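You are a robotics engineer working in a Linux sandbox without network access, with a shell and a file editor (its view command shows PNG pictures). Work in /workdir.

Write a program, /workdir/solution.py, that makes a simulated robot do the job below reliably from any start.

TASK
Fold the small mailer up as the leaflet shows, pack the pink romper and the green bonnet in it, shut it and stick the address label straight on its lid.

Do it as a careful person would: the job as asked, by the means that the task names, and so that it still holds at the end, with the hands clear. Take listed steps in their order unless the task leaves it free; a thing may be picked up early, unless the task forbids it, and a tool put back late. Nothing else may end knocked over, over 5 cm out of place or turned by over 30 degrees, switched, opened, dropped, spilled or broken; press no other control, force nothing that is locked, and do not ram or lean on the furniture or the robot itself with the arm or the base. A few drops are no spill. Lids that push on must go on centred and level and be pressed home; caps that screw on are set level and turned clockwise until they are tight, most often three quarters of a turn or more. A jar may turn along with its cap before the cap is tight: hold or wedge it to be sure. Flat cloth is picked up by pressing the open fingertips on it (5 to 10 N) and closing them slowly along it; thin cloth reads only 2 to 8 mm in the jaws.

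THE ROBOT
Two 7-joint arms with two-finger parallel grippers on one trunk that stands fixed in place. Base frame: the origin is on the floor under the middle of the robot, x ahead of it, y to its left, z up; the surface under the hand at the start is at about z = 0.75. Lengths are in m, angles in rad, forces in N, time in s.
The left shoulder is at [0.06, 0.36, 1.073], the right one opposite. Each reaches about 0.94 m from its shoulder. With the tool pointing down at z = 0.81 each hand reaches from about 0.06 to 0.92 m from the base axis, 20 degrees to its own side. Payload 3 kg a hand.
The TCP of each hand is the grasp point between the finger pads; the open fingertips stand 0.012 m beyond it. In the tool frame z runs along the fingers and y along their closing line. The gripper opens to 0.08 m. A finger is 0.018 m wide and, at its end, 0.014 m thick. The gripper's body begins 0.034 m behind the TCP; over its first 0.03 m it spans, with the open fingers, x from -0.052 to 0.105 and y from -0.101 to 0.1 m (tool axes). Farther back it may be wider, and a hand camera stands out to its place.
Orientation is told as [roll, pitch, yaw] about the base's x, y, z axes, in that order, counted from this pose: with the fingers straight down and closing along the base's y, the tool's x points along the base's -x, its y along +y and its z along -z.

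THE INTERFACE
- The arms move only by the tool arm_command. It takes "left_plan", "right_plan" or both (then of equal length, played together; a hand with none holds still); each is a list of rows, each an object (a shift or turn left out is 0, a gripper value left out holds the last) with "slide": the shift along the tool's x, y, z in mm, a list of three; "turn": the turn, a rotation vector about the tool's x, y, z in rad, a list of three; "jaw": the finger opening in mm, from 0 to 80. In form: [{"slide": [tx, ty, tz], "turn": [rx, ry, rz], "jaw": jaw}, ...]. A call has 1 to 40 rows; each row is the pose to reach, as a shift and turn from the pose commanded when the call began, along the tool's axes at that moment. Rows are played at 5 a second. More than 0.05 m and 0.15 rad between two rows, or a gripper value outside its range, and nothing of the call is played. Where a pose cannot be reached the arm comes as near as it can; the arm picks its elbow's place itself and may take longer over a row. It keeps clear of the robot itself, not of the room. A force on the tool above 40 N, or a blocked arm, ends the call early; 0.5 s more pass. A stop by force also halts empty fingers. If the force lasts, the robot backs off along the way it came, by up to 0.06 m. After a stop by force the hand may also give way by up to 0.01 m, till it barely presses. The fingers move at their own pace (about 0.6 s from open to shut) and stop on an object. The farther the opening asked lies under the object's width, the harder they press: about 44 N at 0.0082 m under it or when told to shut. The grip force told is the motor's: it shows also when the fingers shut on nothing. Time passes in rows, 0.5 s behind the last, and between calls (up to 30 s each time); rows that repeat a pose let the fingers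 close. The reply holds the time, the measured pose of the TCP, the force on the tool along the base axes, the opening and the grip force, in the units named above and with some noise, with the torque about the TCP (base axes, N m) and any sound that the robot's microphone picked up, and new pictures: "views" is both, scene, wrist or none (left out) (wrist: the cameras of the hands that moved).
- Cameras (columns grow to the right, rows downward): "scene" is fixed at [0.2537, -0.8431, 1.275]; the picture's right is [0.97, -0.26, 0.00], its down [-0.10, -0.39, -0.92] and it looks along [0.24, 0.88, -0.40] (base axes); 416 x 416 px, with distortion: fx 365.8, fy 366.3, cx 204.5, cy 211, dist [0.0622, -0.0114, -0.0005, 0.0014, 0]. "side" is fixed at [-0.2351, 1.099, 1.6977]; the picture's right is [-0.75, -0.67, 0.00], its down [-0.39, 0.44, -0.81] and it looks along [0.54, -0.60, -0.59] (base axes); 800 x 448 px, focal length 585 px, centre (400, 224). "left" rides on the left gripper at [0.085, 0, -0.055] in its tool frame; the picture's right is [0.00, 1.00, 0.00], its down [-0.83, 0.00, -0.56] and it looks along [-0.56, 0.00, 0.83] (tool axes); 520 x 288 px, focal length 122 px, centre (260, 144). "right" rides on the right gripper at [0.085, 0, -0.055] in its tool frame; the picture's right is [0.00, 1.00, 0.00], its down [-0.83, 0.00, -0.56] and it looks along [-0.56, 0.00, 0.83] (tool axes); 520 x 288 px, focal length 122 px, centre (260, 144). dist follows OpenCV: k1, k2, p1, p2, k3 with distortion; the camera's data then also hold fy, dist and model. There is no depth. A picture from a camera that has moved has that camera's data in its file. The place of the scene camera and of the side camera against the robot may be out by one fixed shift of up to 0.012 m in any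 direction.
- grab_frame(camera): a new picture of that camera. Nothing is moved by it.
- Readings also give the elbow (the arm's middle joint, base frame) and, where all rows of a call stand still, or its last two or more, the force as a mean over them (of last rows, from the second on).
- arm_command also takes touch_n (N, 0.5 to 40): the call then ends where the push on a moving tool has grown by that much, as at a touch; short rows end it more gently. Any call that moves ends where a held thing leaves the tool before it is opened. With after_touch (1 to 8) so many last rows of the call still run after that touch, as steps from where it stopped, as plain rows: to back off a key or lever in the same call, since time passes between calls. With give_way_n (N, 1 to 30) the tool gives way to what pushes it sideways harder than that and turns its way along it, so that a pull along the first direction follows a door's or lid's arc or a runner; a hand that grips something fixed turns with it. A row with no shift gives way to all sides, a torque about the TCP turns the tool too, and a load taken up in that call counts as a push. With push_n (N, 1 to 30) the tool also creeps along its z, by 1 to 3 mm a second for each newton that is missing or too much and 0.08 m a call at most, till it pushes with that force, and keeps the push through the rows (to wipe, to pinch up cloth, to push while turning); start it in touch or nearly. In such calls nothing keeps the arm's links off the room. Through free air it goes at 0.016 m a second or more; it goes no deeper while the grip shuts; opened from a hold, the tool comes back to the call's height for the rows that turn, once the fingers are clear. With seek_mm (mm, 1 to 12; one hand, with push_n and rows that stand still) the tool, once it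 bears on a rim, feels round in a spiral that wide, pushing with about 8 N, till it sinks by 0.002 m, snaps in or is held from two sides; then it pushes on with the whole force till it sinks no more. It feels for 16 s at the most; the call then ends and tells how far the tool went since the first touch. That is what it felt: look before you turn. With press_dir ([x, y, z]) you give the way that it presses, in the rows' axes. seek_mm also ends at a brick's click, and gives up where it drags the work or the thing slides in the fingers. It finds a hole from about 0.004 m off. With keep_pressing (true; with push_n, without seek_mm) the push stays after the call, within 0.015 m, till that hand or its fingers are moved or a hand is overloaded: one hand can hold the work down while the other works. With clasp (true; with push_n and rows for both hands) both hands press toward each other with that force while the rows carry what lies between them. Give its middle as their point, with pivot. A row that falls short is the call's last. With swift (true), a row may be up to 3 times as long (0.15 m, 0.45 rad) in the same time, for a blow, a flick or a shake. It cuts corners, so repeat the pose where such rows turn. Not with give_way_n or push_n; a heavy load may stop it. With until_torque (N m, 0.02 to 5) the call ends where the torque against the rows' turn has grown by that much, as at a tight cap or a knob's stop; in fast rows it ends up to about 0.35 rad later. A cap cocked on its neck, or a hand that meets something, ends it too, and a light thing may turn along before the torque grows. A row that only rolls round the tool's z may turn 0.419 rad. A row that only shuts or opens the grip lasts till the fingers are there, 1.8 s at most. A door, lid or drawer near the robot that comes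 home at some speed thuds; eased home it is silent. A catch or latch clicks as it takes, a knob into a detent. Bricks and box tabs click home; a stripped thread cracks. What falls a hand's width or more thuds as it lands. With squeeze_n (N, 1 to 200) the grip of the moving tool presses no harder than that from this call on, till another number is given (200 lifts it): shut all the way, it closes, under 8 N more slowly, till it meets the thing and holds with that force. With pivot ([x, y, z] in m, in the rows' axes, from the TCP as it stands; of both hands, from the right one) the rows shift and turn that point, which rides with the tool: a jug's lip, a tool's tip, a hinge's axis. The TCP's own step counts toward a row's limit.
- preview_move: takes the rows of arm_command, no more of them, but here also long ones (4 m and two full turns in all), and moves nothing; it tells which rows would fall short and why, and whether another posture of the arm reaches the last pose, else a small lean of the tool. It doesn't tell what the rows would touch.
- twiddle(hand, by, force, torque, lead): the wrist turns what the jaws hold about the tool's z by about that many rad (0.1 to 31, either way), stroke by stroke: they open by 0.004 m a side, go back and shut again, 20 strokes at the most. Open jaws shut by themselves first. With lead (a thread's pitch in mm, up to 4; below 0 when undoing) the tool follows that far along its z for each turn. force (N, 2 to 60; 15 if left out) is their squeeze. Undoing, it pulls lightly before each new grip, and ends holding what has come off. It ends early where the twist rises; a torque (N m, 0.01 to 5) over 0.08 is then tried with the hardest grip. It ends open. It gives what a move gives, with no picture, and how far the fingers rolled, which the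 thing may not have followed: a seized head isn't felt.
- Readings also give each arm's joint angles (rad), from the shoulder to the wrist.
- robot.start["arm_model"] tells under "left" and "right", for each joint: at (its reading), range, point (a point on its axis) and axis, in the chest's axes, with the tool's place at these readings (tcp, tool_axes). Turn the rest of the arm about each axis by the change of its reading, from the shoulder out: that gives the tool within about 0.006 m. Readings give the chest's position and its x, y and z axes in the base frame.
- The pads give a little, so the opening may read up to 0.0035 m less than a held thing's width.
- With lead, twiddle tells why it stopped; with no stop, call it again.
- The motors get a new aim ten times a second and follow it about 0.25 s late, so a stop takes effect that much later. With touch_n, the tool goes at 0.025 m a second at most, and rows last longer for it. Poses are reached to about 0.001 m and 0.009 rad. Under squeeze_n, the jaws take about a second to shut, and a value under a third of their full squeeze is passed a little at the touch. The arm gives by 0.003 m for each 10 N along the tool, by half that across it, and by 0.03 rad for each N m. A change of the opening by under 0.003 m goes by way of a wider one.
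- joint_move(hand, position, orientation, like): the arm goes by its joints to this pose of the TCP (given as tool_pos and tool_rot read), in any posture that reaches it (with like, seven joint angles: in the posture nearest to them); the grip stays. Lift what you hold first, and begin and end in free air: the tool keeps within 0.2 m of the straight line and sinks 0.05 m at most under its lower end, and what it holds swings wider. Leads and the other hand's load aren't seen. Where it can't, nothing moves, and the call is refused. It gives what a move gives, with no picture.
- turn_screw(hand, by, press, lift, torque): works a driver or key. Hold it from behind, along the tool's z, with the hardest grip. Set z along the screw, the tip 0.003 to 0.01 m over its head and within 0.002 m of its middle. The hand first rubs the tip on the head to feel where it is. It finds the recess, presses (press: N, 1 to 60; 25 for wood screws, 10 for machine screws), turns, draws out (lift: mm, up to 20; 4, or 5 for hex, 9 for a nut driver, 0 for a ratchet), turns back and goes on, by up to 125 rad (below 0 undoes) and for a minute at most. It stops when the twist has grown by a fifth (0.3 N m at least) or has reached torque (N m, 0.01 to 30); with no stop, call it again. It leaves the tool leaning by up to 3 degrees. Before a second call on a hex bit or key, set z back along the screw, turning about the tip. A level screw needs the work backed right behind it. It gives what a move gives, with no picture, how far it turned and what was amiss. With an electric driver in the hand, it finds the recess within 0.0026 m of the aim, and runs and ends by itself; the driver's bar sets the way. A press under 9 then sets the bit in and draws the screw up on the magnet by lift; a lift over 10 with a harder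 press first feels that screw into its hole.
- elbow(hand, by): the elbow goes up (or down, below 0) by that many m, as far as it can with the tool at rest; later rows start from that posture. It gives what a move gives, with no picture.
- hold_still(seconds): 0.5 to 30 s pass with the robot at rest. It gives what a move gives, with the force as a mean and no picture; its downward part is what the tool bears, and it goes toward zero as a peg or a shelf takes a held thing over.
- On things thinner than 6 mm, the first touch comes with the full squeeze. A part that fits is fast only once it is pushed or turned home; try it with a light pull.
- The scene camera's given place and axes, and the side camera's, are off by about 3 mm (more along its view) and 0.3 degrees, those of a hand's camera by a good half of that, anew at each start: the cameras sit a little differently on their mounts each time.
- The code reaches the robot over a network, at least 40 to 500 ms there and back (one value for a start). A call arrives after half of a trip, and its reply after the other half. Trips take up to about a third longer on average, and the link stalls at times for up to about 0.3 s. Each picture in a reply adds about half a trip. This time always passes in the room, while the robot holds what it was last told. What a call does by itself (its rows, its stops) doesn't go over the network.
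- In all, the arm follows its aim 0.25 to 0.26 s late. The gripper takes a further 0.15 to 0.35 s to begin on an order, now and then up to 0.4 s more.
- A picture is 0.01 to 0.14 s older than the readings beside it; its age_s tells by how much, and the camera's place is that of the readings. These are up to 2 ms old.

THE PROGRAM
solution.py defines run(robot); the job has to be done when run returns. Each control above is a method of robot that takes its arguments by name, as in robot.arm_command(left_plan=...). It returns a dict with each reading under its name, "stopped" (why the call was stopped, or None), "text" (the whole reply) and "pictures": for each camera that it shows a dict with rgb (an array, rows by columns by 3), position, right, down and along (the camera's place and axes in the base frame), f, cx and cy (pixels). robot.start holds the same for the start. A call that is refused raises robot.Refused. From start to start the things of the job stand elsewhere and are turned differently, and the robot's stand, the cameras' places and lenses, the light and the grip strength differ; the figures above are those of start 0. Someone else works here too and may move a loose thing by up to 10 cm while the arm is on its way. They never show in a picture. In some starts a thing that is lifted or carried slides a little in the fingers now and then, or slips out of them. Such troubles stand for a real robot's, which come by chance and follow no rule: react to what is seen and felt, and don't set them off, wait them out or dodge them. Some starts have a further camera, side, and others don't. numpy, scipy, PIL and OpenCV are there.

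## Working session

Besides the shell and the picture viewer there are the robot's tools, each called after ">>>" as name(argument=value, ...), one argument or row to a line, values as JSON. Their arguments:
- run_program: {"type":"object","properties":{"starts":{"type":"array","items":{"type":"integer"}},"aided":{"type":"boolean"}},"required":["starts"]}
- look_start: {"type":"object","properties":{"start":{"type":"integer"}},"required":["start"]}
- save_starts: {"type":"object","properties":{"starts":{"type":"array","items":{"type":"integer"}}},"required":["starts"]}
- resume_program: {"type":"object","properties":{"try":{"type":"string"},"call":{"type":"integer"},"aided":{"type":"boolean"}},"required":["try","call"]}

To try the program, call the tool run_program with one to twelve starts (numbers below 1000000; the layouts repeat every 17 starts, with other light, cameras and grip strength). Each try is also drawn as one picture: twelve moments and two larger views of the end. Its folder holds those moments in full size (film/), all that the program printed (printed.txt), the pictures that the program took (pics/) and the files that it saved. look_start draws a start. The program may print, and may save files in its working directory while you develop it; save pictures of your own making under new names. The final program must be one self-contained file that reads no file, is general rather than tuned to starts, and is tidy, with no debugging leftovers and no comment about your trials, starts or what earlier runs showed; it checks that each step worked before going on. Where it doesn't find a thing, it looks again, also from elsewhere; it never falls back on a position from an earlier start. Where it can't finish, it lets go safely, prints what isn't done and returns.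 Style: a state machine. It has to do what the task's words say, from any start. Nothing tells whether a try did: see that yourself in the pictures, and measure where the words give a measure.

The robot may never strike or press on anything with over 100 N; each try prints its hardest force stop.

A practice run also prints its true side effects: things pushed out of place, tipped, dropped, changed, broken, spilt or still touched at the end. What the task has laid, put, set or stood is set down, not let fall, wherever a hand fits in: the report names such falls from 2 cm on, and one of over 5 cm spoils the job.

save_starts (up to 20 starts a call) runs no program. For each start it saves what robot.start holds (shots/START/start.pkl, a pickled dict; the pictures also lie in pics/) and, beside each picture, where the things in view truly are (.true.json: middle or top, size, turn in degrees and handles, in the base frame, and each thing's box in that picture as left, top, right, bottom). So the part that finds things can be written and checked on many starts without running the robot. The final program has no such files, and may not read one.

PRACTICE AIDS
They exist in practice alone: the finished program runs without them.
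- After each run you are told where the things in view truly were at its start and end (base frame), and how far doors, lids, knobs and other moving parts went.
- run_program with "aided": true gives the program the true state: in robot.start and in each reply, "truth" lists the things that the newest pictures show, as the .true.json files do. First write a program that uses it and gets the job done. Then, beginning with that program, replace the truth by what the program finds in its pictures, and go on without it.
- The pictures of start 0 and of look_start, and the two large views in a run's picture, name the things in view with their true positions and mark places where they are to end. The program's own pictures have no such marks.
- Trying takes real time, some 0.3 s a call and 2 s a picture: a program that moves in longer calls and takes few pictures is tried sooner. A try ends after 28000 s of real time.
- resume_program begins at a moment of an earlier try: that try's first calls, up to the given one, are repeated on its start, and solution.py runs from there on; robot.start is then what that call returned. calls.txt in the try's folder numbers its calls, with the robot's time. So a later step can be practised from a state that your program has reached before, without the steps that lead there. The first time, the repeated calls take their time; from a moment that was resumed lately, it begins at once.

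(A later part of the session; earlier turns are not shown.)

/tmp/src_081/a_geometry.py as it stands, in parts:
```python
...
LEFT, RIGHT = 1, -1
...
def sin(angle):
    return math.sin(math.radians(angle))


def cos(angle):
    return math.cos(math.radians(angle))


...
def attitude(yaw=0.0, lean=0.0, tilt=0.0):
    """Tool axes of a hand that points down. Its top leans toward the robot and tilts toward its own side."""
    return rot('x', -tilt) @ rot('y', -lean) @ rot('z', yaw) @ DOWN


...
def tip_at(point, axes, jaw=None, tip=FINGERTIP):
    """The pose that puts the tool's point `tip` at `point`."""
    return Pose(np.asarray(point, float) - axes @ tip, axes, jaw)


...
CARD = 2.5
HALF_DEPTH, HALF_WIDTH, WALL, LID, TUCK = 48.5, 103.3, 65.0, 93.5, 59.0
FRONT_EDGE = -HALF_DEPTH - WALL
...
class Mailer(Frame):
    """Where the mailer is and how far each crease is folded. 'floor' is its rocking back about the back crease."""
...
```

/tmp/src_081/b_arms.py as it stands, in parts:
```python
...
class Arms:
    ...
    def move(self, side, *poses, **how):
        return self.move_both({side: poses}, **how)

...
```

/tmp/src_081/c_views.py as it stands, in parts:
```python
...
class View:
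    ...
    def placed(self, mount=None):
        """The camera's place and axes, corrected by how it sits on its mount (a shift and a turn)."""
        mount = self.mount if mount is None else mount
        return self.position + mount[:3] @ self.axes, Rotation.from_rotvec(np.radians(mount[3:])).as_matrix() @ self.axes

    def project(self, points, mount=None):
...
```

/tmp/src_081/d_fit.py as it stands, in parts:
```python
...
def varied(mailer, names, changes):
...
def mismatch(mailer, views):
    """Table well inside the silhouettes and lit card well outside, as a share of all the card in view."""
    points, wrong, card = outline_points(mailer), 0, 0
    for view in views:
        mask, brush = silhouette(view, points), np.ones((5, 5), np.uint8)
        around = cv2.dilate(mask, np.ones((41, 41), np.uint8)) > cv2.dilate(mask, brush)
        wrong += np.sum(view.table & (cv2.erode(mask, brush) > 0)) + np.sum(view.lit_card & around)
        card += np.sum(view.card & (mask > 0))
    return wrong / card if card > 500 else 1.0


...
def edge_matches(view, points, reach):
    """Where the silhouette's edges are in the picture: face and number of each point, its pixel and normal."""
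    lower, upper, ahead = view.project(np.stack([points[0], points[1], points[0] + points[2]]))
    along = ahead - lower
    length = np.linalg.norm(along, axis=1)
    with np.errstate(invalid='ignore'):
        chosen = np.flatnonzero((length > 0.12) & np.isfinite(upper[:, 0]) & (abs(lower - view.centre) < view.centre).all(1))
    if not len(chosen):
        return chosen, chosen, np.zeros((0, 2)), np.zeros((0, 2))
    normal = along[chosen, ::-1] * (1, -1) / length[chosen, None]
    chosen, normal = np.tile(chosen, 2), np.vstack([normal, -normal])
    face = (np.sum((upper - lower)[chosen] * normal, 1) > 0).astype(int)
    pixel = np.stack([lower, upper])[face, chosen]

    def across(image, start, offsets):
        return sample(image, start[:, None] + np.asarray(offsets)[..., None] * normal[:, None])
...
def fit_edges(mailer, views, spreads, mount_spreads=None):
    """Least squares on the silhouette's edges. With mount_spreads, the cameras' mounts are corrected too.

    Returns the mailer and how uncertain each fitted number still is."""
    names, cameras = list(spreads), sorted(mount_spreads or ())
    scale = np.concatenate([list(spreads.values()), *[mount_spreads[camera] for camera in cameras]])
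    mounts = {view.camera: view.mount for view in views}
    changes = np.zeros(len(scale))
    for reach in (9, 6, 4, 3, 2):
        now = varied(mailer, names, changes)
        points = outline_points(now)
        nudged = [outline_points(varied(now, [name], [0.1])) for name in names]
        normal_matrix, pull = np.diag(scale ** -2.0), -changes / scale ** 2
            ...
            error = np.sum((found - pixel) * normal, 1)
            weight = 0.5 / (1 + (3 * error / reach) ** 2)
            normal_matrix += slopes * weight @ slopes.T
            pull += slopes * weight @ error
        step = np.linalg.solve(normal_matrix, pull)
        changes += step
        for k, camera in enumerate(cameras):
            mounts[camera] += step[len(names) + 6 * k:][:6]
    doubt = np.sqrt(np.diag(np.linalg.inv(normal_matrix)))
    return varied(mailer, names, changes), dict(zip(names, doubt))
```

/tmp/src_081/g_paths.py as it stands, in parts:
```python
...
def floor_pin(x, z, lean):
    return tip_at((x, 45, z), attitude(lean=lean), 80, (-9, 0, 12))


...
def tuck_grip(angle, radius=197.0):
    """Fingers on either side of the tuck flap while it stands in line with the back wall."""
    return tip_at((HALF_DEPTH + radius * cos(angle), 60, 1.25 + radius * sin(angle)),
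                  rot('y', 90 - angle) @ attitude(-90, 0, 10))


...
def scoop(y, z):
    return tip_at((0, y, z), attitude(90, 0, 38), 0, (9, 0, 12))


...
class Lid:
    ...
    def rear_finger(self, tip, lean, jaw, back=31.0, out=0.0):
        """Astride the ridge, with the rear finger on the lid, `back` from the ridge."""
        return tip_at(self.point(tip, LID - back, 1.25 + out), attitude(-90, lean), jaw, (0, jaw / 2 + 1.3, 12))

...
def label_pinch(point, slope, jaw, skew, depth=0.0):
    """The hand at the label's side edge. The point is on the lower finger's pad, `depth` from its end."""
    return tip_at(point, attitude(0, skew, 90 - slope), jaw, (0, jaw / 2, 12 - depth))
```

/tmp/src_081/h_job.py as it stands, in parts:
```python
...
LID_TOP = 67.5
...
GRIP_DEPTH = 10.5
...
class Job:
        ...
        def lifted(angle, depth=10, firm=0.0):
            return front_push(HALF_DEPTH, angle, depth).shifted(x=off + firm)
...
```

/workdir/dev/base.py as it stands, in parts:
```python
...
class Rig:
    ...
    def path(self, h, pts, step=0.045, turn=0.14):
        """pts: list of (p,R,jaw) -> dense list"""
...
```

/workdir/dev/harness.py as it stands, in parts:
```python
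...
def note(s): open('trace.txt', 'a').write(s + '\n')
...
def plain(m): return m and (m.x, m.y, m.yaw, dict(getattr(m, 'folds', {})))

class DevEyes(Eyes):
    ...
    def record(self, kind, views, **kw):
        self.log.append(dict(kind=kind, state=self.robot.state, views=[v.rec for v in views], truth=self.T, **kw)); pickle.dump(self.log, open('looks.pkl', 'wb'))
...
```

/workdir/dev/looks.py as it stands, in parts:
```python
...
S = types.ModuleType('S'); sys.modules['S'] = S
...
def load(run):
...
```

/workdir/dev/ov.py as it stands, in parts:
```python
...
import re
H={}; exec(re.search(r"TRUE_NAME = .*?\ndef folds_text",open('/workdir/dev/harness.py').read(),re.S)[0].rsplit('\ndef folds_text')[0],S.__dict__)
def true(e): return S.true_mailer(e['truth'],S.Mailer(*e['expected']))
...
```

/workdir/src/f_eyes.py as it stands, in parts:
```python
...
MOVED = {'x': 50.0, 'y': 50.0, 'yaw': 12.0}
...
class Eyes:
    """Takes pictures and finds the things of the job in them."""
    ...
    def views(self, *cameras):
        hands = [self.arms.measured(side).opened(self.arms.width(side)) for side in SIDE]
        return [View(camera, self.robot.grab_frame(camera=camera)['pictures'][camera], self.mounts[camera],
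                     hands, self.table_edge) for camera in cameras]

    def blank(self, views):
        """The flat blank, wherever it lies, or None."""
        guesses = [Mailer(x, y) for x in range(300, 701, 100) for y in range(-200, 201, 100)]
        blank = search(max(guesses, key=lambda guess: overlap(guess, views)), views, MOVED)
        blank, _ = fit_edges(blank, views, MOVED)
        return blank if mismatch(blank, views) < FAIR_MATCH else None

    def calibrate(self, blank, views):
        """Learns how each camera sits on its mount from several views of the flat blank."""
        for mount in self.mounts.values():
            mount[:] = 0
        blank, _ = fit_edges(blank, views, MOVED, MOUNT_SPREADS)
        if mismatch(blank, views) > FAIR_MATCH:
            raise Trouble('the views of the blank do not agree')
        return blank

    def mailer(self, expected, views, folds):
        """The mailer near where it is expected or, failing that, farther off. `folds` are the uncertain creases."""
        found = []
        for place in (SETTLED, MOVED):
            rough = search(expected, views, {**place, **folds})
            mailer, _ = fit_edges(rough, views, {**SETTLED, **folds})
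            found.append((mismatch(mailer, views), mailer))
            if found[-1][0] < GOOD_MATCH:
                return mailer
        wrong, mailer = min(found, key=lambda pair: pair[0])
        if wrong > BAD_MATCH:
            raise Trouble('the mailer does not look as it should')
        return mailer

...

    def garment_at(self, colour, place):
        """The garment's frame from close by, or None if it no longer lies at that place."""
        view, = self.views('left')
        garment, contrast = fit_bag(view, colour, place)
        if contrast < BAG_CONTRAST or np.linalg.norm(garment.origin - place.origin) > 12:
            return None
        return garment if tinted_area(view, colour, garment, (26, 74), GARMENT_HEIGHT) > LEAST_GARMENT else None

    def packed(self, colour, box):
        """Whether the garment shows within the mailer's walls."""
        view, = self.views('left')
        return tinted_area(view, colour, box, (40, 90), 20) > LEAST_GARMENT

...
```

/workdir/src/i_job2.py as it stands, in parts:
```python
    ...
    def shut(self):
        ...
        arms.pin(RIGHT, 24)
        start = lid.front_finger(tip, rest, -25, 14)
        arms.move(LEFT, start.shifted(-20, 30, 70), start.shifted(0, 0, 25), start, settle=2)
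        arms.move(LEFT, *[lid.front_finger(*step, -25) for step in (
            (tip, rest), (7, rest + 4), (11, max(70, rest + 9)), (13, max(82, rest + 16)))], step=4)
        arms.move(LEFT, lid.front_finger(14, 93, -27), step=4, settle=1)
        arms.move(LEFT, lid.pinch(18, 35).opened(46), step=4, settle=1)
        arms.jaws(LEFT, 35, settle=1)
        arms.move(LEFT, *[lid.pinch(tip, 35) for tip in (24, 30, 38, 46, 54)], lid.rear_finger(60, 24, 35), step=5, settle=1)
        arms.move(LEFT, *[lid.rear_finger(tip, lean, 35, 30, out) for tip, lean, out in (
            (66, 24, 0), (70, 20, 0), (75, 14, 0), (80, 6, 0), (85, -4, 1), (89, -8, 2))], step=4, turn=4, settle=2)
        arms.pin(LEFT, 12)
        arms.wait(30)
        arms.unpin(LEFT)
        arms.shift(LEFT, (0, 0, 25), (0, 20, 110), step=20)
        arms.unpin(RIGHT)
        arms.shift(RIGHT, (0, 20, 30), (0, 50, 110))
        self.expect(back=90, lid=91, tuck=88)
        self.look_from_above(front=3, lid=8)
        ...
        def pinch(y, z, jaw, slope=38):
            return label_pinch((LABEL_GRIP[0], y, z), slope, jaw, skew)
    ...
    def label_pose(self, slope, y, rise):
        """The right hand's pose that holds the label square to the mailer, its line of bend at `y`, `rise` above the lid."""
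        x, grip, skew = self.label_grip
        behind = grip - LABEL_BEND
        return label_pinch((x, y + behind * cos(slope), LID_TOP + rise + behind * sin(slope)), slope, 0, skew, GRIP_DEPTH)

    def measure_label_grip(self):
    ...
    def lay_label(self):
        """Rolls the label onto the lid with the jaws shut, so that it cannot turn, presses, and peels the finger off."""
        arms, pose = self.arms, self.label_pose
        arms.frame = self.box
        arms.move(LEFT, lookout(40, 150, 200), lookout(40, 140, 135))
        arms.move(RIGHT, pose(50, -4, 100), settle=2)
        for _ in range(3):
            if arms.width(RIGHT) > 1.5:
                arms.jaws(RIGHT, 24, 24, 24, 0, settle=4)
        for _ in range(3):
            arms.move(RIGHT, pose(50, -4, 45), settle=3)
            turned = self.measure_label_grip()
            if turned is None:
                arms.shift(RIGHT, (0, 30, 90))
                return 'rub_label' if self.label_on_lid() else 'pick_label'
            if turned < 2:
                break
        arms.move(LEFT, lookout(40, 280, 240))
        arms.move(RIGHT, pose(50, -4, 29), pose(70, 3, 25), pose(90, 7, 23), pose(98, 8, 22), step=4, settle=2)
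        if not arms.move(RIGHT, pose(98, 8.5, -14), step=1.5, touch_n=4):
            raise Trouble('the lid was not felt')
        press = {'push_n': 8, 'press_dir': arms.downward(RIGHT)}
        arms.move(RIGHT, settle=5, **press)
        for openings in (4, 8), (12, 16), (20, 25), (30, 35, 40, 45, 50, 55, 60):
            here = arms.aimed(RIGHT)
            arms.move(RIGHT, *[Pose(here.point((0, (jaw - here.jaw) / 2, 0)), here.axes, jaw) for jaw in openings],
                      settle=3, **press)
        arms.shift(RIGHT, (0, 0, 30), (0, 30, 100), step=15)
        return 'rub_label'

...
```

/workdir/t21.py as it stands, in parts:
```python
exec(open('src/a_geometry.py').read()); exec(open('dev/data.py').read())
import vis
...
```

View /workdir/runs/081_start76/film.png

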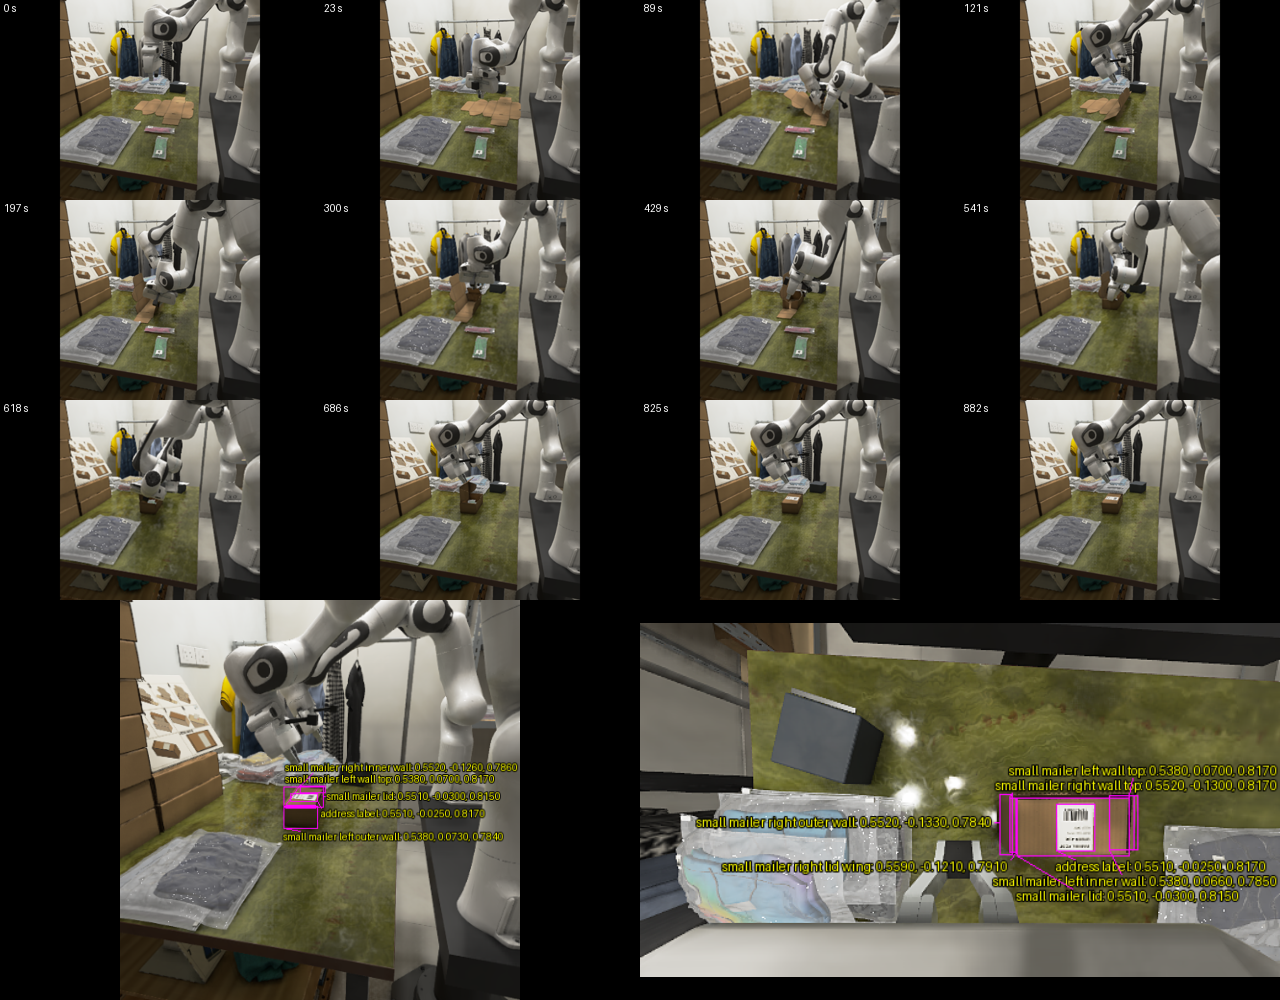

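```bash
cd /workdir; cat src/h_job.py
```

```text
# ------------------------------------------------------------------------------------------------------ the job

FINGER_ROOM = 189.0     # nearer than this, a finger below the table top meets the robot
WORK_X = 555.0          # where both arms have room to fold the sides
LID_TOP = 67.5
LABEL_HEIGHT = 75.0
LABEL_GRIP = (-31.5, 30.0)
GRIP_DEPTH = 10.5
LABEL_BEND = 10.0       # so far from its middle the label bends, when it is rolled onto the lid
MOST_VISITS = 3

# state: (what it does, the creases that are in doubt when it has failed and by how many degrees)
STATES = {
    'survey': ('find the flat mailer', None),
    'overhang': ("slide the blank to the table's edge", {}),
    'crease_back': ('crease the back wall', {'floor': 15, 'back': 15}),
    'raise_front': ('fold the front wall up', {'floor': 15, 'front': 40}),
    'push_in': ('push the blank back in', {'floor': 15}),
    'raise_back': ('fold the back wall up', {'floor': 15, 'front': 6, 'back': 25}),
    'fold_right': ('fold and lock the right wall', {'front': 6, 'back': 6, 'right front ear': 40, 'right back ear': 40,
                                                    'right outer': 30, 'right top': 20, 'right inner': 20}),
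    'fold_left': ('fold and lock the left wall', {'front': 6, 'back': 6, 'left front ear': 40, 'left back ear': 40,
                                                  'left outer': 30, 'left top': 20, 'left inner': 20}),
    'pack_romper': ('pack the romper', {'front': 3, 'back': 3}),
    'pack_bonnet': ('pack the bonnet', {'front': 3, 'back': 3}),
    'crease_flaps': ('fold the tuck flap and the left wing', {'lid': 6, 'tuck': 30, 'left wing': 40}),
    'crease_right_wing': ('fold the right wing', {'lid': 6, 'right wing': 40}),
    'shut': ('shut the lid', {'lid': 40, 'tuck': 15}),
    'pick_label': ('take the label', {'lid': 4}),
    'lay_label': ('lay the label on the lid', {'lid': 4}),
    'rub_label': ('rub the label down', {'lid': 4}),
}


class SidePlan(NamedTuple):
    """How a side is folded: the front wall's angle in the holding hand, the back wall's angle and how much it
    yields, and the line and angle of the roll that lifts the flap off the table."""
    front: float
    back: float
    give: float
    pivot: float
    roll: float


SIDE_PLANS = {RIGHT: SidePlan(78, 80, 1.0, 238, 13.5), LEFT: SidePlan(83, 84, 0.4, 104, 20.5)}


class Job:
    """The state machine. Each state checks its own result and returns the name of the next, or raises Trouble."""

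    def __init__(self, robot):
        self.arms = Arms(robot)
        self.eyes = Eyes(robot, self.arms)
        self.box = None
        self.middle = self.left_end = 0.0       # the y of the blank as found, and of the free table's left end
        self.put_down = {}                      # hand: how it sets down what it holds
        self.label_grip = (*LABEL_GRIP, 0.0)    # the jaws' x and y on the label, and their skew

    # ---- helpers

    def place_box(self, box):
        self.box = self.arms.frame = box

    def expect(self, side=None, **folds):
        self.box.folds.update(self.named(side, folds))

    def fold(self, side, name):
        return self.box.folds[f'{SIDE[side]} {name}']

    @staticmethod
    def named(side, folds):
        prefix = SIDE[side] + ' ' if side else ''
        return {name if name in PANELS else prefix + name.replace('_', ' '): value for name, value in folds.items()}

    def look(self, side=None, **uncertain):
        """Finds the mailer anew. The creases named are uncertain by so many degrees."""
        self.place_box(self.eyes.mailer(self.box, self.eyes.views(*ALL_CAMERAS), self.named(side, uncertain)))

    def park(self, side):
        """Brings a hand up beside the mailer, with its elbow up."""
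        self.arms.home(side, HOME.shifted(y=max(side * self.box.y, side * self.box.y / 2)))

    def look_from_above(self, side=None, **uncertain):
        self.arms.frame = self.box
        for hand in self.arms.inmost_first():
            self.park(hand)
        x = max(-20.0, 370 - self.box.x)
        self.arms.move_both({hand: [lookout(x, 190, 215)] for hand in SIDE}, settle=2)
        self.look(side, **uncertain)

    def hold_wall(self, side, angle, radius=38.0, y=70.0, tilt=10.0, jaw=36):
        """Takes the front wall between the fingers and brings it to `angle`."""
        arms, now = self.arms, self.box.folds['front']
        arms.move(side, wall_grip(now, 160, y, tilt).shifted(x=-10).opened(jaw), wall_grip(now, 78, y, tilt))
        arms.move(side, wall_grip(now, radius, y, tilt), step=15, settle=1)
        arms.jaws(side, 0)
        arms.move(side, wall_grip(angle, radius, y, tilt), step=4, settle=1)
        if not 1.5 < arms.width(side) < 4.5:
            raise Trouble('the front wall is not between the fingers')
        self.expect(front=angle)
        self.put_down[side] = partial(self.let_go_wall, side, radius, y, tilt, max(22, jaw - 6))

    def let_go_wall(self, side, radius, y, tilt, jaw):
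        arms, angle = self.arms, self.box.folds['front']
        pose = wall_grip(angle, radius, y, tilt)
        arms.move(side, pose, pose.opened(jaw), step=20)
        arms.move(side, wall_grip(angle, 82, y, tilt), wall_grip(angle, 150, y, tilt).shifted(x=-15), step=30)

    def let_go(self, side):
        self.put_down.pop(side)()

    def carry(self, side, grip, x, y):
        """Slides the mailer, held by its front wall, to a new place and presses it down. The other hand looks at it."""
        arms = self.arms
        arms.shift(side, (0, 0, 2))
        self.place_box(Mailer(x, y, 0.0, self.box.folds))
        arms.move(side, grip.shifted(z=2), step=20, turn=4)
        arms.move(side, grip.shifted(z=-4), step=2, settle=2)
        arms.move(-side, lookout(-20, 200, 200), settle=2)
        self.look(back=4)
        self.park(-side)

    # ---- finding the blank

    def survey(self):
        arms, eyes = self.arms, self.eyes
        arms.frame = BASE
        for side in arms.inmost_first():
            arms.home(side)
        for x in (470, 600, 380):
            arms.move_both({side: [lookout(x, 170, 260)] for side in SIDE}, settle=2)
            views = eyes.views('left', 'right')
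            blank = eyes.blank(views)
            if blank:
                break
        else:
            raise Trouble('the flat mailer is not to be seen')
        self.place_box(blank)
        arms.move_both({side: [lookout(20, 170, 170)] for side in SIDE}, settle=2)
        views += eyes.views(*ALL_CAMERAS)
        arms.move_both({side: [tip_at((70, 200, 150), attitude(60, -10))] for side in SIDE}, settle=2)
        views += eyes.views('left', 'right')
        self.place_box(eyes.calibrate(blank, views))
        eyes.table_edge = find_table_edge(views[:4], self.box)
        if not eyes.table_edge:
            raise Trouble("the table's front edge is not to be seen")
        self.middle, self.left_end = self.box.y, find_left_end(views, WORK_X, self.box.y)
        return 'overhang'

    # ---- the front and back walls

    def overhang(self):
        """Slides the blank till its front edge stands out over the table's, where a finger can get under it."""
        arms, edge = self.arms, self.eyes.table_edge
        depth = 0.8
        for _ in range(5):
            start = self.box
            inward, along, _ = edge.from_base(start.origin)
            room = edge.to_base((0, along + 105 * self.pusher(), 0))[0] - FINGER_ROOM
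            wanted = float(np.clip(room, 10, 15))
            if 8.5 < -FRONT_EDGE - inward < wanted + 2.5 and abs(start.yaw - edge.yaw) < 2:
                return 'crease_back'
            x, y, _ = edge.to_base((-FRONT_EDGE - wanted, along, 0))
            way = 1 if start.x > x - 2 else -1
            arms.move_both({side: [flap_hook(way, 9, 130), flap_hook(way, 9, 30)] for side in SIDE}, settle=2)
            self.look()
            if np.linalg.norm(self.box.origin - start.origin) < 4:
                self.slide_blank(way, Mailer(x, y, edge.yaw, start.folds), depth)
                depth = 0.3
            arms.move_both({side: [arms.aimed(side).shifted(4 * way, 0, 3), arms.aimed(side).shifted(45, 0, 130)]
                            for side in SIDE}, settle=2)
            self.look()
        raise Trouble("the blank will not stay at the table's edge")

    def slide_blank(self, way, goal, z):
        """Both hands set their fingertips, `z` above the table, at the side flaps' edges and draw the blank along."""
        arms, start = self.arms, self.box
        arms.move_both({side: [flap_hook(way, 9, 6)] for side in SIDE}, step=12, settle=1)
        arms.move_both({side: [flap_hook(way, 9, z)] for side in SIDE}, step=1)
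        self.place_box(goal)
        begin = {side: goal.pose_from_base(side, start.pose_to_base(side, flap_hook(way, 0, z))) for side in SIDE}
        arms.move_both({side: [begin[side], flap_hook(way, 0, z)] for side in SIDE}, step=4, settle=2)

    def touch_front_edge(self, side, crease):
        """Brings the finger up to the blank's front edge and tells how far that lies from where it was expected."""
        arms, pose = self.arms, front_push(crease, 0, 14)
        arms.move(side, pose.shifted(x=-4), step=15)
        if not arms.move(side, pose.shifted(x=5), step=1, touch_n=2):
            raise Trouble("the blank's front edge was not felt")
        return arms.actual(side).tcp[0] - pose.tcp[0]

    def pusher(self):
        return RIGHT if self.box.y > 20 else LEFT

    def crease_back(self):
        """Pins the back wall and lifts all that lies before it, so that the lid will stand clear of the table."""
        if self.box.folds['back'] > 18:
            return 'raise_front'
        arms, pusher = self.arms, self.pusher()
        start = front_push(HALF_DEPTH, 0, 14)
        arms.move_both({pusher: [start.shifted(0, 0, 110), start.shifted(-14, 0, 50), start.shifted(-14, 0, 25)],
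                        -pusher: [floor_pin(100, 110, -25), floor_pin(100, 60, -25), floor_pin(100, 8, -25)]})
        arms.move(-pusher, floor_pin(100, -2, -25), floor_pin(97, -2, -25), step=2)
        arms.pin(-pusher, 24)
        off = self.touch_front_edge(pusher, HALF_DEPTH)

        def lifted(angle, depth=10, firm=0.0):
            return front_push(HALF_DEPTH, angle, depth).shifted(x=off + firm)
        arms.move(pusher, *[lifted(angle, depth, 1.5) for angle, depth in ((2, 12), (5, 11), (10, 10), (17, 10), (25, 10))],
                  step=8)
        arms.move(pusher, *[lifted(angle, 10, 1) for angle in range(32, 73, 8)], step=15, settle=2)
        arms.move(pusher, lifted(60), lifted(48), lifted(36), lifted(28, 10, -20), step=25)
        arms.unpin(-pusher)
        arms.move(-pusher, floor_pin(80, 90, -30), settle=2)
        self.expect(floor=30, back=30)
        self.look(floor=10, back=10)
        if self.box.folds['back'] < 18:
            raise Trouble('the back crease did not take')
        return 'raise_front'

    def raise_front(self):
        """Pins the floor and folds the front wall far past upright, because card springs back."""
        if self.box.folds['front'] > 65:
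            return 'push_in'
        arms, pusher = self.arms, self.pusher()
        start = front_push(-HALF_DEPTH, 0, 14)

        def rocking(angle):
            return floor_pin(HALF_DEPTH - 34.5 * cos(angle) + 2.5 * sin(angle), 1.25 + 34.5 * sin(angle) + 1.25 * cos(angle), -30)
        arms.move_both({-pusher: [floor_pin(80, 70, -30), floor_pin(35, 60, -30), rocking(50)],
                        pusher: [start.shifted(-14, 0, 95), start.shifted(-18, 0, 50), start.shifted(-14, 0, 25)]})
        arms.move(-pusher, rocking(30), rocking(15), rocking(5), step=6)
        arms.move(-pusher, floor_pin(14, -2, -30), floor_pin(11, -2, -30), step=2)
        arms.pin(-pusher, 24)
        self.expect(floor=0)
        self.look()
        off = self.touch_front_edge(pusher, -HALF_DEPTH)

        def face(angle, radius=56):
            return front_push(-HALF_DEPTH, angle, 0, radius).shifted(x=off)
        arms.move(pusher, *[front_push(-HALF_DEPTH, angle, depth).shifted(x=off + firm) for angle, depth, firm in
                            ((5, 13, 1.5), (12, 11, 1.5), (25, 9, 1.5), (45, 8, 0.5), (60, 8, 0))], step=4)
        arms.move(pusher, *[face(angle) for angle in (75, 90, 103, 115, 128, 140)], step=8, settle=2)
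        arms.wait(22)
        arms.move(pusher, face(115), face(95), face(70), face(70, 110), step=20)
        arms.shift(pusher, (0, 50, 50))
        arms.unpin(-pusher)
        arms.shift(-pusher, (5, 0, 50), (30, 0, 150), step=25)
        self.expect(front=82, floor=self.box.folds['back'])
        self.look_from_above(floor=15)
        return 'push_in'

    def push_in(self):
        """Pushes the blank back from the table's edge, to where both arms have room."""
        arms, pusher = self.arms, self.pusher()
        way = min(500.0, self.eyes.table_edge.x + 268) - self.box.x
        if way > 10:
            arms.shift(-pusher, (0, 50, 0))
            arms.move(pusher, front_nudge(-70, 150), front_nudge(-70, 80), front_nudge(-60, 54))
            arms.move(pusher, front_nudge(way - 36, 54), step=10, settle=1)
            arms.shift(pusher, (-15, 0, 10), (-25, 30, 140))
            self.box.x += way
            self.look_from_above(floor=15)
        return 'raise_back'

    def raise_back(self):
        """Pins the left flap and pushes the back wall far past upright, by the lid's far end."""
        if self.box.folds['back'] > 73:
            return 'fold_right'
        arms, y = self.arms, float(np.interp(self.box.y, (-100, -50, 0, 100), (-25, 0, 0, 35)))
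        arms.move(LEFT, flap_pin(0).shifted(90, 10, 150), flap_pin(45))
        arms.move(LEFT, flap_pin(30), flap_pin(15), flap_pin(4), step=10)
        arms.move(LEFT, flap_pin(0).shifted(z=-2), step=2)
        arms.pin(LEFT, 26)
        self.expect(floor=0)
        self.look(front=6, back=6)
        if self.box.folds['front'] < 65:
            raise Trouble('the front wall did not stay up')
        rest, lean = self.box.folds['back'], 8
        arms.move(RIGHT, tip_at((150, 90, 230), attitude(), 0), back_push(rest + 14, 0, 250, y, lean),
                  back_push(rest - 4, 20, 228, y, lean))
        arms.move(RIGHT, *[back_push(angle, 20, 217.5, y, lean) for angle in np.linspace(rest - 1, 84, 8)],
                  *[back_push(angle, 0, 196, y) for angle in (92, 100, 108, 116, 124, 132, 138)], step=25)
        arms.move(RIGHT, back_push(144, 0, 196, y), step=8, settle=2)
        arms.wait(25)
        arms.move(RIGHT, *[back_push(angle, 0, radius, y) for angle, radius in (
            (130, 196), (115, 196), (100, 198), (88, 204), (79, 215), (76, 270))], step=30)
        arms.shift(RIGHT, (0, 130, 20))
        arms.unpin(LEFT)
        arms.shift(LEFT, (10, 10, 40), (80, 30, 150))
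        self.expect(back=79)
        self.look_from_above(front=4, back=8)
        if self.box.folds['back'] < 73:
            raise Trouble('the back wall did not stay up')
        return 'fold_right'

    # ---- the side walls

    def fold_right(self):
        self.fold_side(RIGHT, min(self.middle + 30, self.left_end - 260, 85))
        return 'fold_left'

    def fold_left(self):
        y = float(np.clip(min(-40, self.left_end - 315), self.middle - 45, self.middle))
        self.fold_side(LEFT, max(y, -115))
        return 'pack_romper'

    def locked(self, side):
        return self.fold(side, 'outer') > 78

    def fold_side(self, side, y):
        """At `y`, one hand holds the front wall while the other folds the ears in and rolls the side wall over them."""
        if self.locked(side):
            return
        if self.fold(side, 'inner') > 35:
            raise Trouble(f'the {SIDE[side]} flap has curled up and cannot be rolled again')
        arms, holder, plan = self.arms, -side, SIDE_PLANS[side]
        arms.move(side, lookout(0, 230, 260))
        self.hold_wall(holder, plan.front)
        self.carry(holder, wall_grip(plan.front), WORK_X, y)
        if not self.ears_in(side):
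            self.fold_ears(side, plan)
        self.raise_flap(side, plan)
        arms.move(holder, *[wall_grip(angle).shifted(z=-4) for angle in (84, 87, 90)], step=4, settle=2)
        self.expect(front=90)
        arms.move(side, roller(135, 121, 20), roller(135, 121, 44), roller(135, 121, 70), step=8, settle=2)
        arms.move(side, roller(121, 120, 70), roller(100, 118, 70), roller(77, 107, 70), step=9, settle=2)
        if side == RIGHT:
            self.let_go(holder)
            self.box.y += 5     # once it is free, the mailer gives way to the hand on its flap
            self.hold_back_upright(holder)
        self.latch(side)
        self.let_go(holder)
        self.expect(side, front=86, back=89, outer=90, top=84, inner=96, front_ear=90, back_ear=90)
        self.look_from_above(side, front=4, back=4, outer=15)
        if not self.locked(side):
            raise Trouble(f'the {SIDE[side]} wall did not lock')
        self.expect(side, outer=90)

    def ears_in(self, side):
        return min(self.fold(side, 'front ear'), self.fold(side, 'back ear')) > 55

    def fold_ears(self, side, plan):
        arms, path = self.arms, front_ear_path(plan.front)
        arms.move(side, path[0].shifted(-10, 60, 200), path[0].shifted(-10, 0, 70), path[0])
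        arms.move(side, *path[1:], step=8, settle=2)
        arms.wait(18)
        arms.shift(side, (10, 25, 0), (10, 50, 20), (10, 70, 100), step=25)
        low, high = back_ear_paths(plan.back, plan.give)
        arms.move(side, low[0].shifted(-30, 20, 110), low[0].shifted(0, 10, 30), *low[:2])
        arms.move(side, *low[2:], step=8, settle=2)
        arms.wait(6)
        arms.shift(side, (5, 25, 8), (5, 55, 30), (-20, 80, 100), step=25)
        self.park(side)
        arms.move(side, high[0].shifted(-30, 15, 90), high[0].shifted(-8, 8, 25), *high[:2])
        arms.move(side, *high[2:], step=8, settle=2)
        arms.wait(18)
        arms.shift(side, (-3, 22, 0), (-8, 45, 12), (-35, 70, 100), step=25, settle=2)
        self.expect(side, front_ear=83, back_ear=83)
        self.look(side, back=5, front_ear=15, back_ear=15)
        if not self.ears_in(side):
            raise Trouble(f'a {SIDE[side]} ear did not stay in')

    def raise_flap(self, side, plan):
        """The holding hand rolls the mailer till the flap is off the table, and lowers it onto the other's fingers."""
        arms, holder, held = self.arms, -side, wall_grip(plan.front)
        inmost = (plan.pivot + 241) * cos(plan.roll) - plan.pivot - 20

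        def rolled(*shares):
            return [held.turned(rot('x', -plan.roll * share), np.array([0, plan.pivot, 0])) for share in shares]
        arms.move_both({holder: rolled(0, 0.25, 0.5, 0.75, 1), side: [scoop(245, 170)]}, step=20)
        arms.move(side, scoop(245, 80))
        arms.move(side, scoop(inmost, 80), step=12, settle=1)
        arms.move_both({holder: rolled(*np.linspace(5 / 6, 0, 6)) + [held.shifted(z=-4)],
                        side: [scoop(min(y, inmost), 80) for y in (207, 205, 202, 197, 191, 184, 182)]}, step=12, settle=2)
        self.expect(side, outer=40, top=7, inner=6)
        self.look(side, outer=20)
        if self.fold(side, 'outer') < 25:
            raise Trouble(f'the {SIDE[side]} flap slipped off the fingers')
        arms.move(side, *[under_flap(*step) for step in (
            (56, 90, 30, 112, -20), (58, 60, 24, 114, -24), (60, 30, 16, 116, -24), (62, 0, 10, 118, -20),
            (72, 0, 0, 118, -14), (80, 0, 0, 120, -14), (90, 0, 0, 120, -14))], step=12, settle=2)

    def hold_back_upright(self, side):
        """The first side only locks with the back wall upright, so this hand takes the tuck flap and sets it so."""
        arms, angle = self.arms, self.box.folds['back']
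        arms.move(side, tip_at((-30, 90, 250), attitude(-90, 0, 10), 80), tuck_grip(angle, 250), tuck_grip(angle), settle=1)
        arms.jaws(side, 0)
        if arms.width(side) < 1.5:
            raise Trouble('the tuck flap is not between the fingers')
        arms.move(side, *[tuck_grip(step).shifted(z=-1) for step in np.linspace(angle, 92, 5)[1:]], step=10, settle=2)
        self.put_down[side] = partial(self.let_go_tuck, side)

    def let_go_tuck(self, side):
        self.arms.jaws(side, 60)
        self.arms.shift(side, (0, 0, 45), (-60, 80, 45))

    def latch(self, side):
        """Rolls the inner wall down, pinches the side flat and presses till its tab clicks home."""
        arms = self.arms
        arms.heard.clear()
        arms.move(side, roller(60, 92, 70), roller(52, 70, 70), step=10, settle=2)
        for rest in ((52, 55, 70), (52, 55, 60)), ((54, 40, 60), (54, 40, 54)), ((60, 27, 47),):
            arms.move(side, *[roller(*step) for step in rest], step=8, settle=2)
        y = 99.5
        for z in (15, 13, 11, 9):
            arms.move(side, roller(y - 21, 27, 28), step=4, settle=2, squeeze_n=200)
            arms.move(side, roller(y, 27, 0), step=4, settle=5)
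            for _ in range(3):
                drag = arms.force(side)[1]
                if abs(drag) < 2.5:
                    break
                y += 0.6 * drag
                arms.move(side, roller(y, 27, 0), step=2, settle=3)
            arms.move(side, settle=2, squeeze_n=8)
            arms.move(side, roller(y, z, 0), step=2, settle=3)
            arms.move(side, roller(y, z + 4, 0), roller(y - 15, z + 4, 30), settle=2)
            if 'click' in arms.heard:
                break
        arms.shift(side, (0, 0, 60), (-20, 60, 130), step=20, squeeze_n=200)
```

```bash
cd /workdir; python3 - <<'E'
import re
def sub(f,a,b):
    s=open(f).read(); assert s.count(a)==1,(f,a,s.count(a)); open(f,'w').write(s.replace(a,b))
sub('src/a_geometry.py',"HALF_DEPTH, HALF_WIDTH, WALL, LID, TUCK = 48.5, 103.3, 65.0, 93.5, 59.0","HALF_DEPTH, HALF_WIDTH, WALL, LID = 48.5, 103.3, 65.0, 93.5")
sub('src/c_views.py',"""        return self.position + mount[:3] @ self.axes, Rotation.from_rotvec(np.radians(mount[3:])).as_matrix() @ self.axes
""","""        turn = Rotation.from_rotvec(np.radians(mount[3:])).as_matrix()
        return self.position + mount[:3] @ self.axes, turn @ self.axes
""")
sub('src/d_fit.py',"""        chosen = np.flatnonzero((length > 0.12) & np.isfinite(upper[:, 0]) & (abs(lower - view.centre) < view.centre).all(1))
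""","""        in_picture = (abs(lower - view.centre) < view.centre).all(1)
        chosen = np.flatnonzero((length > 0.12) & np.isfinite(upper[:, 0]) & in_picture)
""")
sub('src/d_fit.py',"""        around = cv2.dilate(mask, np.ones((41, 41), np.uint8)) > cv2.dilate(mask, brush)
        wrong += np.sum(view.table & (cv2.erode(mask, brush) > 0)) + np.sum(view.lit_card & around)
""","""        fringe = cv2.dilate(mask, np.ones((41, 41), np.uint8)) > cv2.dilate(mask, brush)
        wrong += np.sum(view.table & (cv2.erode(mask, brush) > 0)) + np.sum(view.lit_card & fringe)
""")
sub('src/d_fit.py','''    """Least squares on the silhouette's edges. With mount_spreads, the cameras' mounts are corrected too.

    Returns the mailer and how uncertain each fitted number still is."""
''','''    """Least squares on the silhouette's edges. With mount_spreads, the cameras' mounts are corrected too."""
''')
sub('src/d_fit.py',"""    doubt = np.sqrt(np.diag(np.linalg.inv(normal_matrix)))
    return varied(mailer, names, changes), dict(zip(names, doubt))""","""    return varied(mailer, names, changes)""")
sub('src/f_eyes.py',"blank, _ = fit_edges(blank, views, MOVED)\n","blank = fit_edges(blank, views, MOVED)\n")
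sub('src/f_eyes.py',"blank, _ = fit_edges(blank, views, MOVED, MOUNT","blank = fit_edges(blank, views, MOVED, MOUNT")
sub('src/f_eyes.py',"mailer, _ = fit_edges","mailer = fit_edges")
sub('src/h_job.py',"""        arms.move(pusher, *[lifted(angle, depth, 1.5) for angle, depth in ((2, 12), (5, 11), (10, 10), (17, 10), (25, 10))],
                  step=8)
""","""        arms.move(pusher, *[lifted(angle, depth, 1.5) for angle, depth in (
            (2, 12), (5, 11), (10, 10), (17, 10), (25, 10))], step=8)
""")
sub('src/h_job.py',"""            return floor_pin(HALF_DEPTH - 34.5 * cos(angle) + 2.5 * sin(angle), 1.25 + 34.5 * sin(angle) + 1.25 * cos(angle), -30)
""","""            return floor_pin(HALF_DEPTH - 34.5 * cos(angle) + 2.5 * sin(angle),
                             1.25 + 34.5 * sin(angle) + 1.25 * cos(angle), -30)
""")
sub('src/h_job.py',"""                        side: [scoop(min(y, inmost), 80) for y in (207, 205, 202, 197, 191, 184, 182)]}, step=12, settle=2)
""","""                        side: [scoop(min(y, inmost), 80) for y in (207, 205, 202, 197, 191, 184, 182)]},
                       step=12, settle=2)
""")
sub('src/h_job.py',"""        arms.move(side, tip_at((-30, 90, 250), attitude(-90, 0, 10), 80), tuck_grip(angle, 250), tuck_grip(angle), settle=1)
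""","""        above = tip_at((-30, 90, 250), attitude(-90, 0, 10), 80)
        arms.move(side, above, tuck_grip(angle, 250), tuck_grip(angle), settle=1)
""")
sub('src/i_job2.py',"""        arms.move(LEFT, *[lid.pinch(tip, 35) for tip in (24, 30, 38, 46, 54)], lid.rear_finger(60, 24, 35), step=5, settle=1)
""","""        arms.move(LEFT, *[lid.pinch(tip, 35) for tip in (24, 30, 38, 46, 54)], lid.rear_finger(60, 24, 35),
                  step=5, settle=1)
""")
sub('src/i_job2.py',"""        \"\"\"The right hand's pose that holds the label square to the mailer, its line of bend at `y`, `rise` above the lid.\"\"\"
""","""        \"\"\"The right hand's pose with the label square to the mailer, its bend at `y` and `rise` above the lid.\"\"\"
""")
sub('src/i_job2.py',"""        return label_pinch((x, y + behind * cos(slope), LID_TOP + rise + behind * sin(slope)), slope, 0, skew, GRIP_DEPTH)
""","""        held = (x, y + behind * cos(slope), LID_TOP + rise + behind * sin(slope))
        return label_pinch(held, slope, 0, skew, GRIP_DEPTH)
""")
sub('src/i_job2.py',"""Rolls the label onto the lid with the jaws shut, so that it cannot turn, presses, and peels the finger off.""","""Rolls the label onto the lid with the jaws shut, so that it cannot turn; presses; peels the finger off.""")
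s=open('dev/harness.py').read()
s=s.replace("""    def packed(self, colour, box):""","""    def garment_at(self, colour, place):
        got = super().garment_at(colour, place); self.record('garment', self.last_views, colour=colour, near=plain(place), span=120, got=plain(got))
        t = self.T.get({'pink': 'pink romper', 'green': 'green bonnet'}[colour])
        note('   GARMENT AT %s got %s true %s' % (colour, got and np.round(plain(got)[:3]), t and (t['centre'], t.get('yaw', 90) - 90, t.get('tilt'))))
        return got
    def packed(self, colour, box):""")
open('dev/harness.py','w').write(s)
E
awk 'length>120 {print FILENAME": "FNR": "length}' src/*.py
cat > /tmp/front.py <<'E'
import sys,glob,os,math; sys.path.insert(0,'/workdir/dev')
from looks import *
from multiprocessing import Pool
def one(d):
    L=load(os.path.basename(d)); out=[]
    for st in ('raise_front','push_in'):
        E=[e for e in L if e['kind']=='mailer' and e['state']==st and None not in e['files']]
        if not E: continue
        e=E[-1]; T=e['truth']; eyes=S.Eyes(None,None)
        m=eyes.mailer(S.Mailer(*e['expected']),views(e),{'floor':15,'front':8})
        g=S.Mailer(*e['got']); x=S.Mailer(*e['expected'])
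        tf=T.get('front wall',{}).get('now',-1)
        out.append('%s front %.0f true %.0f dpos %.1f dfloor %.0f short %.0f'%(st,m.folds['front'],tf,np.linalg.norm(m.origin-g.origin),m.folds['floor']-g.folds['floor'],x.x-g.x))
    return os.path.basename(d)+' '+' | '.join(out)
D=sorted(glob.glob('/workdir/runs/07[26]*')+glob.glob('/workdir/runs/081*'))
with Pool(2) as p: print('\n'.join(r for r in p.map(one,D) if r))
E
time python3 /tmp/front.py
```

```text
072_start34 raise_front front 80 true -1 dpos 0.0 dfloor 0 short -0 | push_in front 87 true 82 dpos 0.0 dfloor 0 short 3
072_start36 raise_front front 78 true 82 dpos 0.0 dfloor 0 short -0 | push_in front 78 true 82 dpos 0.1 dfloor -0 short 1
072_start37 raise_front front 78 true 82 dpos 0.0 dfloor -0 short 0 | push_in front 80 true 82 dpos 0.0 dfloor -0 short 3
072_start39 raise_front front 67 true 82 dpos 0.1 dfloor 0 short -2
072_start40 raise_front front 64 true 82 dpos 0.3 dfloor 0 short 0
072_start41 raise_front front 67 true 82 dpos 0.0 dfloor 0 short -1 | push_in front 72 true 82 dpos 0.1 dfloor 0 short 1
072_start42 raise_front front 68 true 82 dpos 0.1 dfloor 0 short 0 | push_in front 68 true 82 dpos 0.1 dfloor 0 short 1
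072_start43 raise_front front 66 true 82 dpos 0.2 dfloor 0 short -1 | push_in front 69 true 82 dpos 0.2 dfloor 0 short -1
072_start44 raise_front front 80 true -1 dpos 0.0 dfloor -0 short -0 | push_in front 74 true 81 dpos 0.0 dfloor 0 short 3
072_start45 raise_front front 68 true 82 dpos 0.0 dfloor 0 short -0 | push_in front 77 true 82 dpos 0.1 dfloor 0 short 3
072_start48 raise_front front 77 true 81 dpos 0.0 dfloor -0 short -0 | push_in front 75 true 81 dpos 0.0 dfloor 0 short 1
072_start49 raise_front front 73 true 82 dpos 0.1 dfloor -0 short -2
076_start51 raise_front front 80 true -1 dpos 0.0 dfloor 0 short 0 | push_in front 77 true 82 dpos 0.1 dfloor 0 short -1
076_start52 raise_front front 66 true 82 dpos 0.3 dfloor 0 short -1
076_start53 raise_front front 67 true 82 dpos 0.0 dfloor -0 short -0 | push_in front 74 true 82 dpos 0.1 dfloor 0 short 1
076_start54 raise_front front 72 true 82 dpos 0.0 dfloor 0 short 0 | push_in front 74 true 82 dpos 0.0 dfloor -0 short 3
076_start55 raise_front front 84 true 81 dpos 0.0 dfloor 0 short -1 | push_in front 75 true 81 dpos 0.0 dfloor 0 short 1
076_start56 raise_front front 77 true 81 dpos 0.0 dfloor -0 short 1
076_start58 raise_front front 67 true 81 dpos 0.0 dfloor 0 short -0 | push_in front 73 true 81 dpos 0.1 dfloor -0 short 1
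076_start60 raise_front front 83 true 81 dpos 0.0 dfloor -0 short -1 | push_in front 71 true 81 dpos 0.1 dfloor -0 short 4
076_start61 raise_front front 82 true -1 dpos 0.0 dfloor -0 short -0 | push_in front 80 true 82 dpos 0.0 dfloor 0 short 2
076_start63 raise_front front 71 true 82 dpos 0.0 dfloor -0 short -0 | push_in front 82 true 82 dpos 0.0 dfloor -0 short 1
076_start64 raise_front front 83 true 81 dpos 0.0 dfloor -0 short -1
076_start67 raise_front front 71 true 81 dpos 0.2 dfloor 0 short -1
081_start68 raise_front front 79 true -1 dpos 0.0 dfloor 0 short -0 | push_in front 79 true 82 dpos 0.0 dfloor -0 short 2
081_start69 raise_front front 85 true 82 dpos 0.1 dfloor -0 short -2
081_start70 raise_front front 75 true 82 dpos 0.0 dfloor -0 short 0 | push_in front 81 true 82 dpos 0.0 dfloor -0 short 1
081_start71 raise_front front 68 true 82 dpos 0.0 dfloor 0 short 0 | push_in front 74 true 82 dpos 0.0 dfloor 0 short 3
081_start73 raise_front front 66 true 82 dpos 0.1 dfloor 0 short -1
081_start74 raise_front front 74 true 81 dpos 0.0 dfloor 0 short -1
081_start76 raise_front front 78 true 82 dpos 0.0 dfloor 0 short -1 | push_in front 78 true 82 dpos 0.1 dfloor 0 short 4
081_start78 raise_front front 75 true -1 dpos 0.0 dfloor 0 short 1 | push_in front 70 true 82 dpos 0.0 dfloor 0 short 1
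081_start79 raise_front front 77 true 82 dpos 0.0 dfloor -0 short 0 | push_in front 78 true 82 dpos 0.1 dfloor -0 short 2
081_start80 raise_front front 67 true 82 dpos 0.0 dfloor -0 short -0 | push_in front 77 true 82 dpos 0.1 dfloor 0 short 2
081_start82 raise_front front 79 true 82 dpos 0.0 dfloor 0 short -1 | push_in front 76 true 82 dpos 0.0 dfloor -0 short 0
081_start83 raise_front front 62 true 82 dpos 0.2 dfloor 0 short -0
real	0m22.951s
user	0m40.997s
sys	0m1.313s
```

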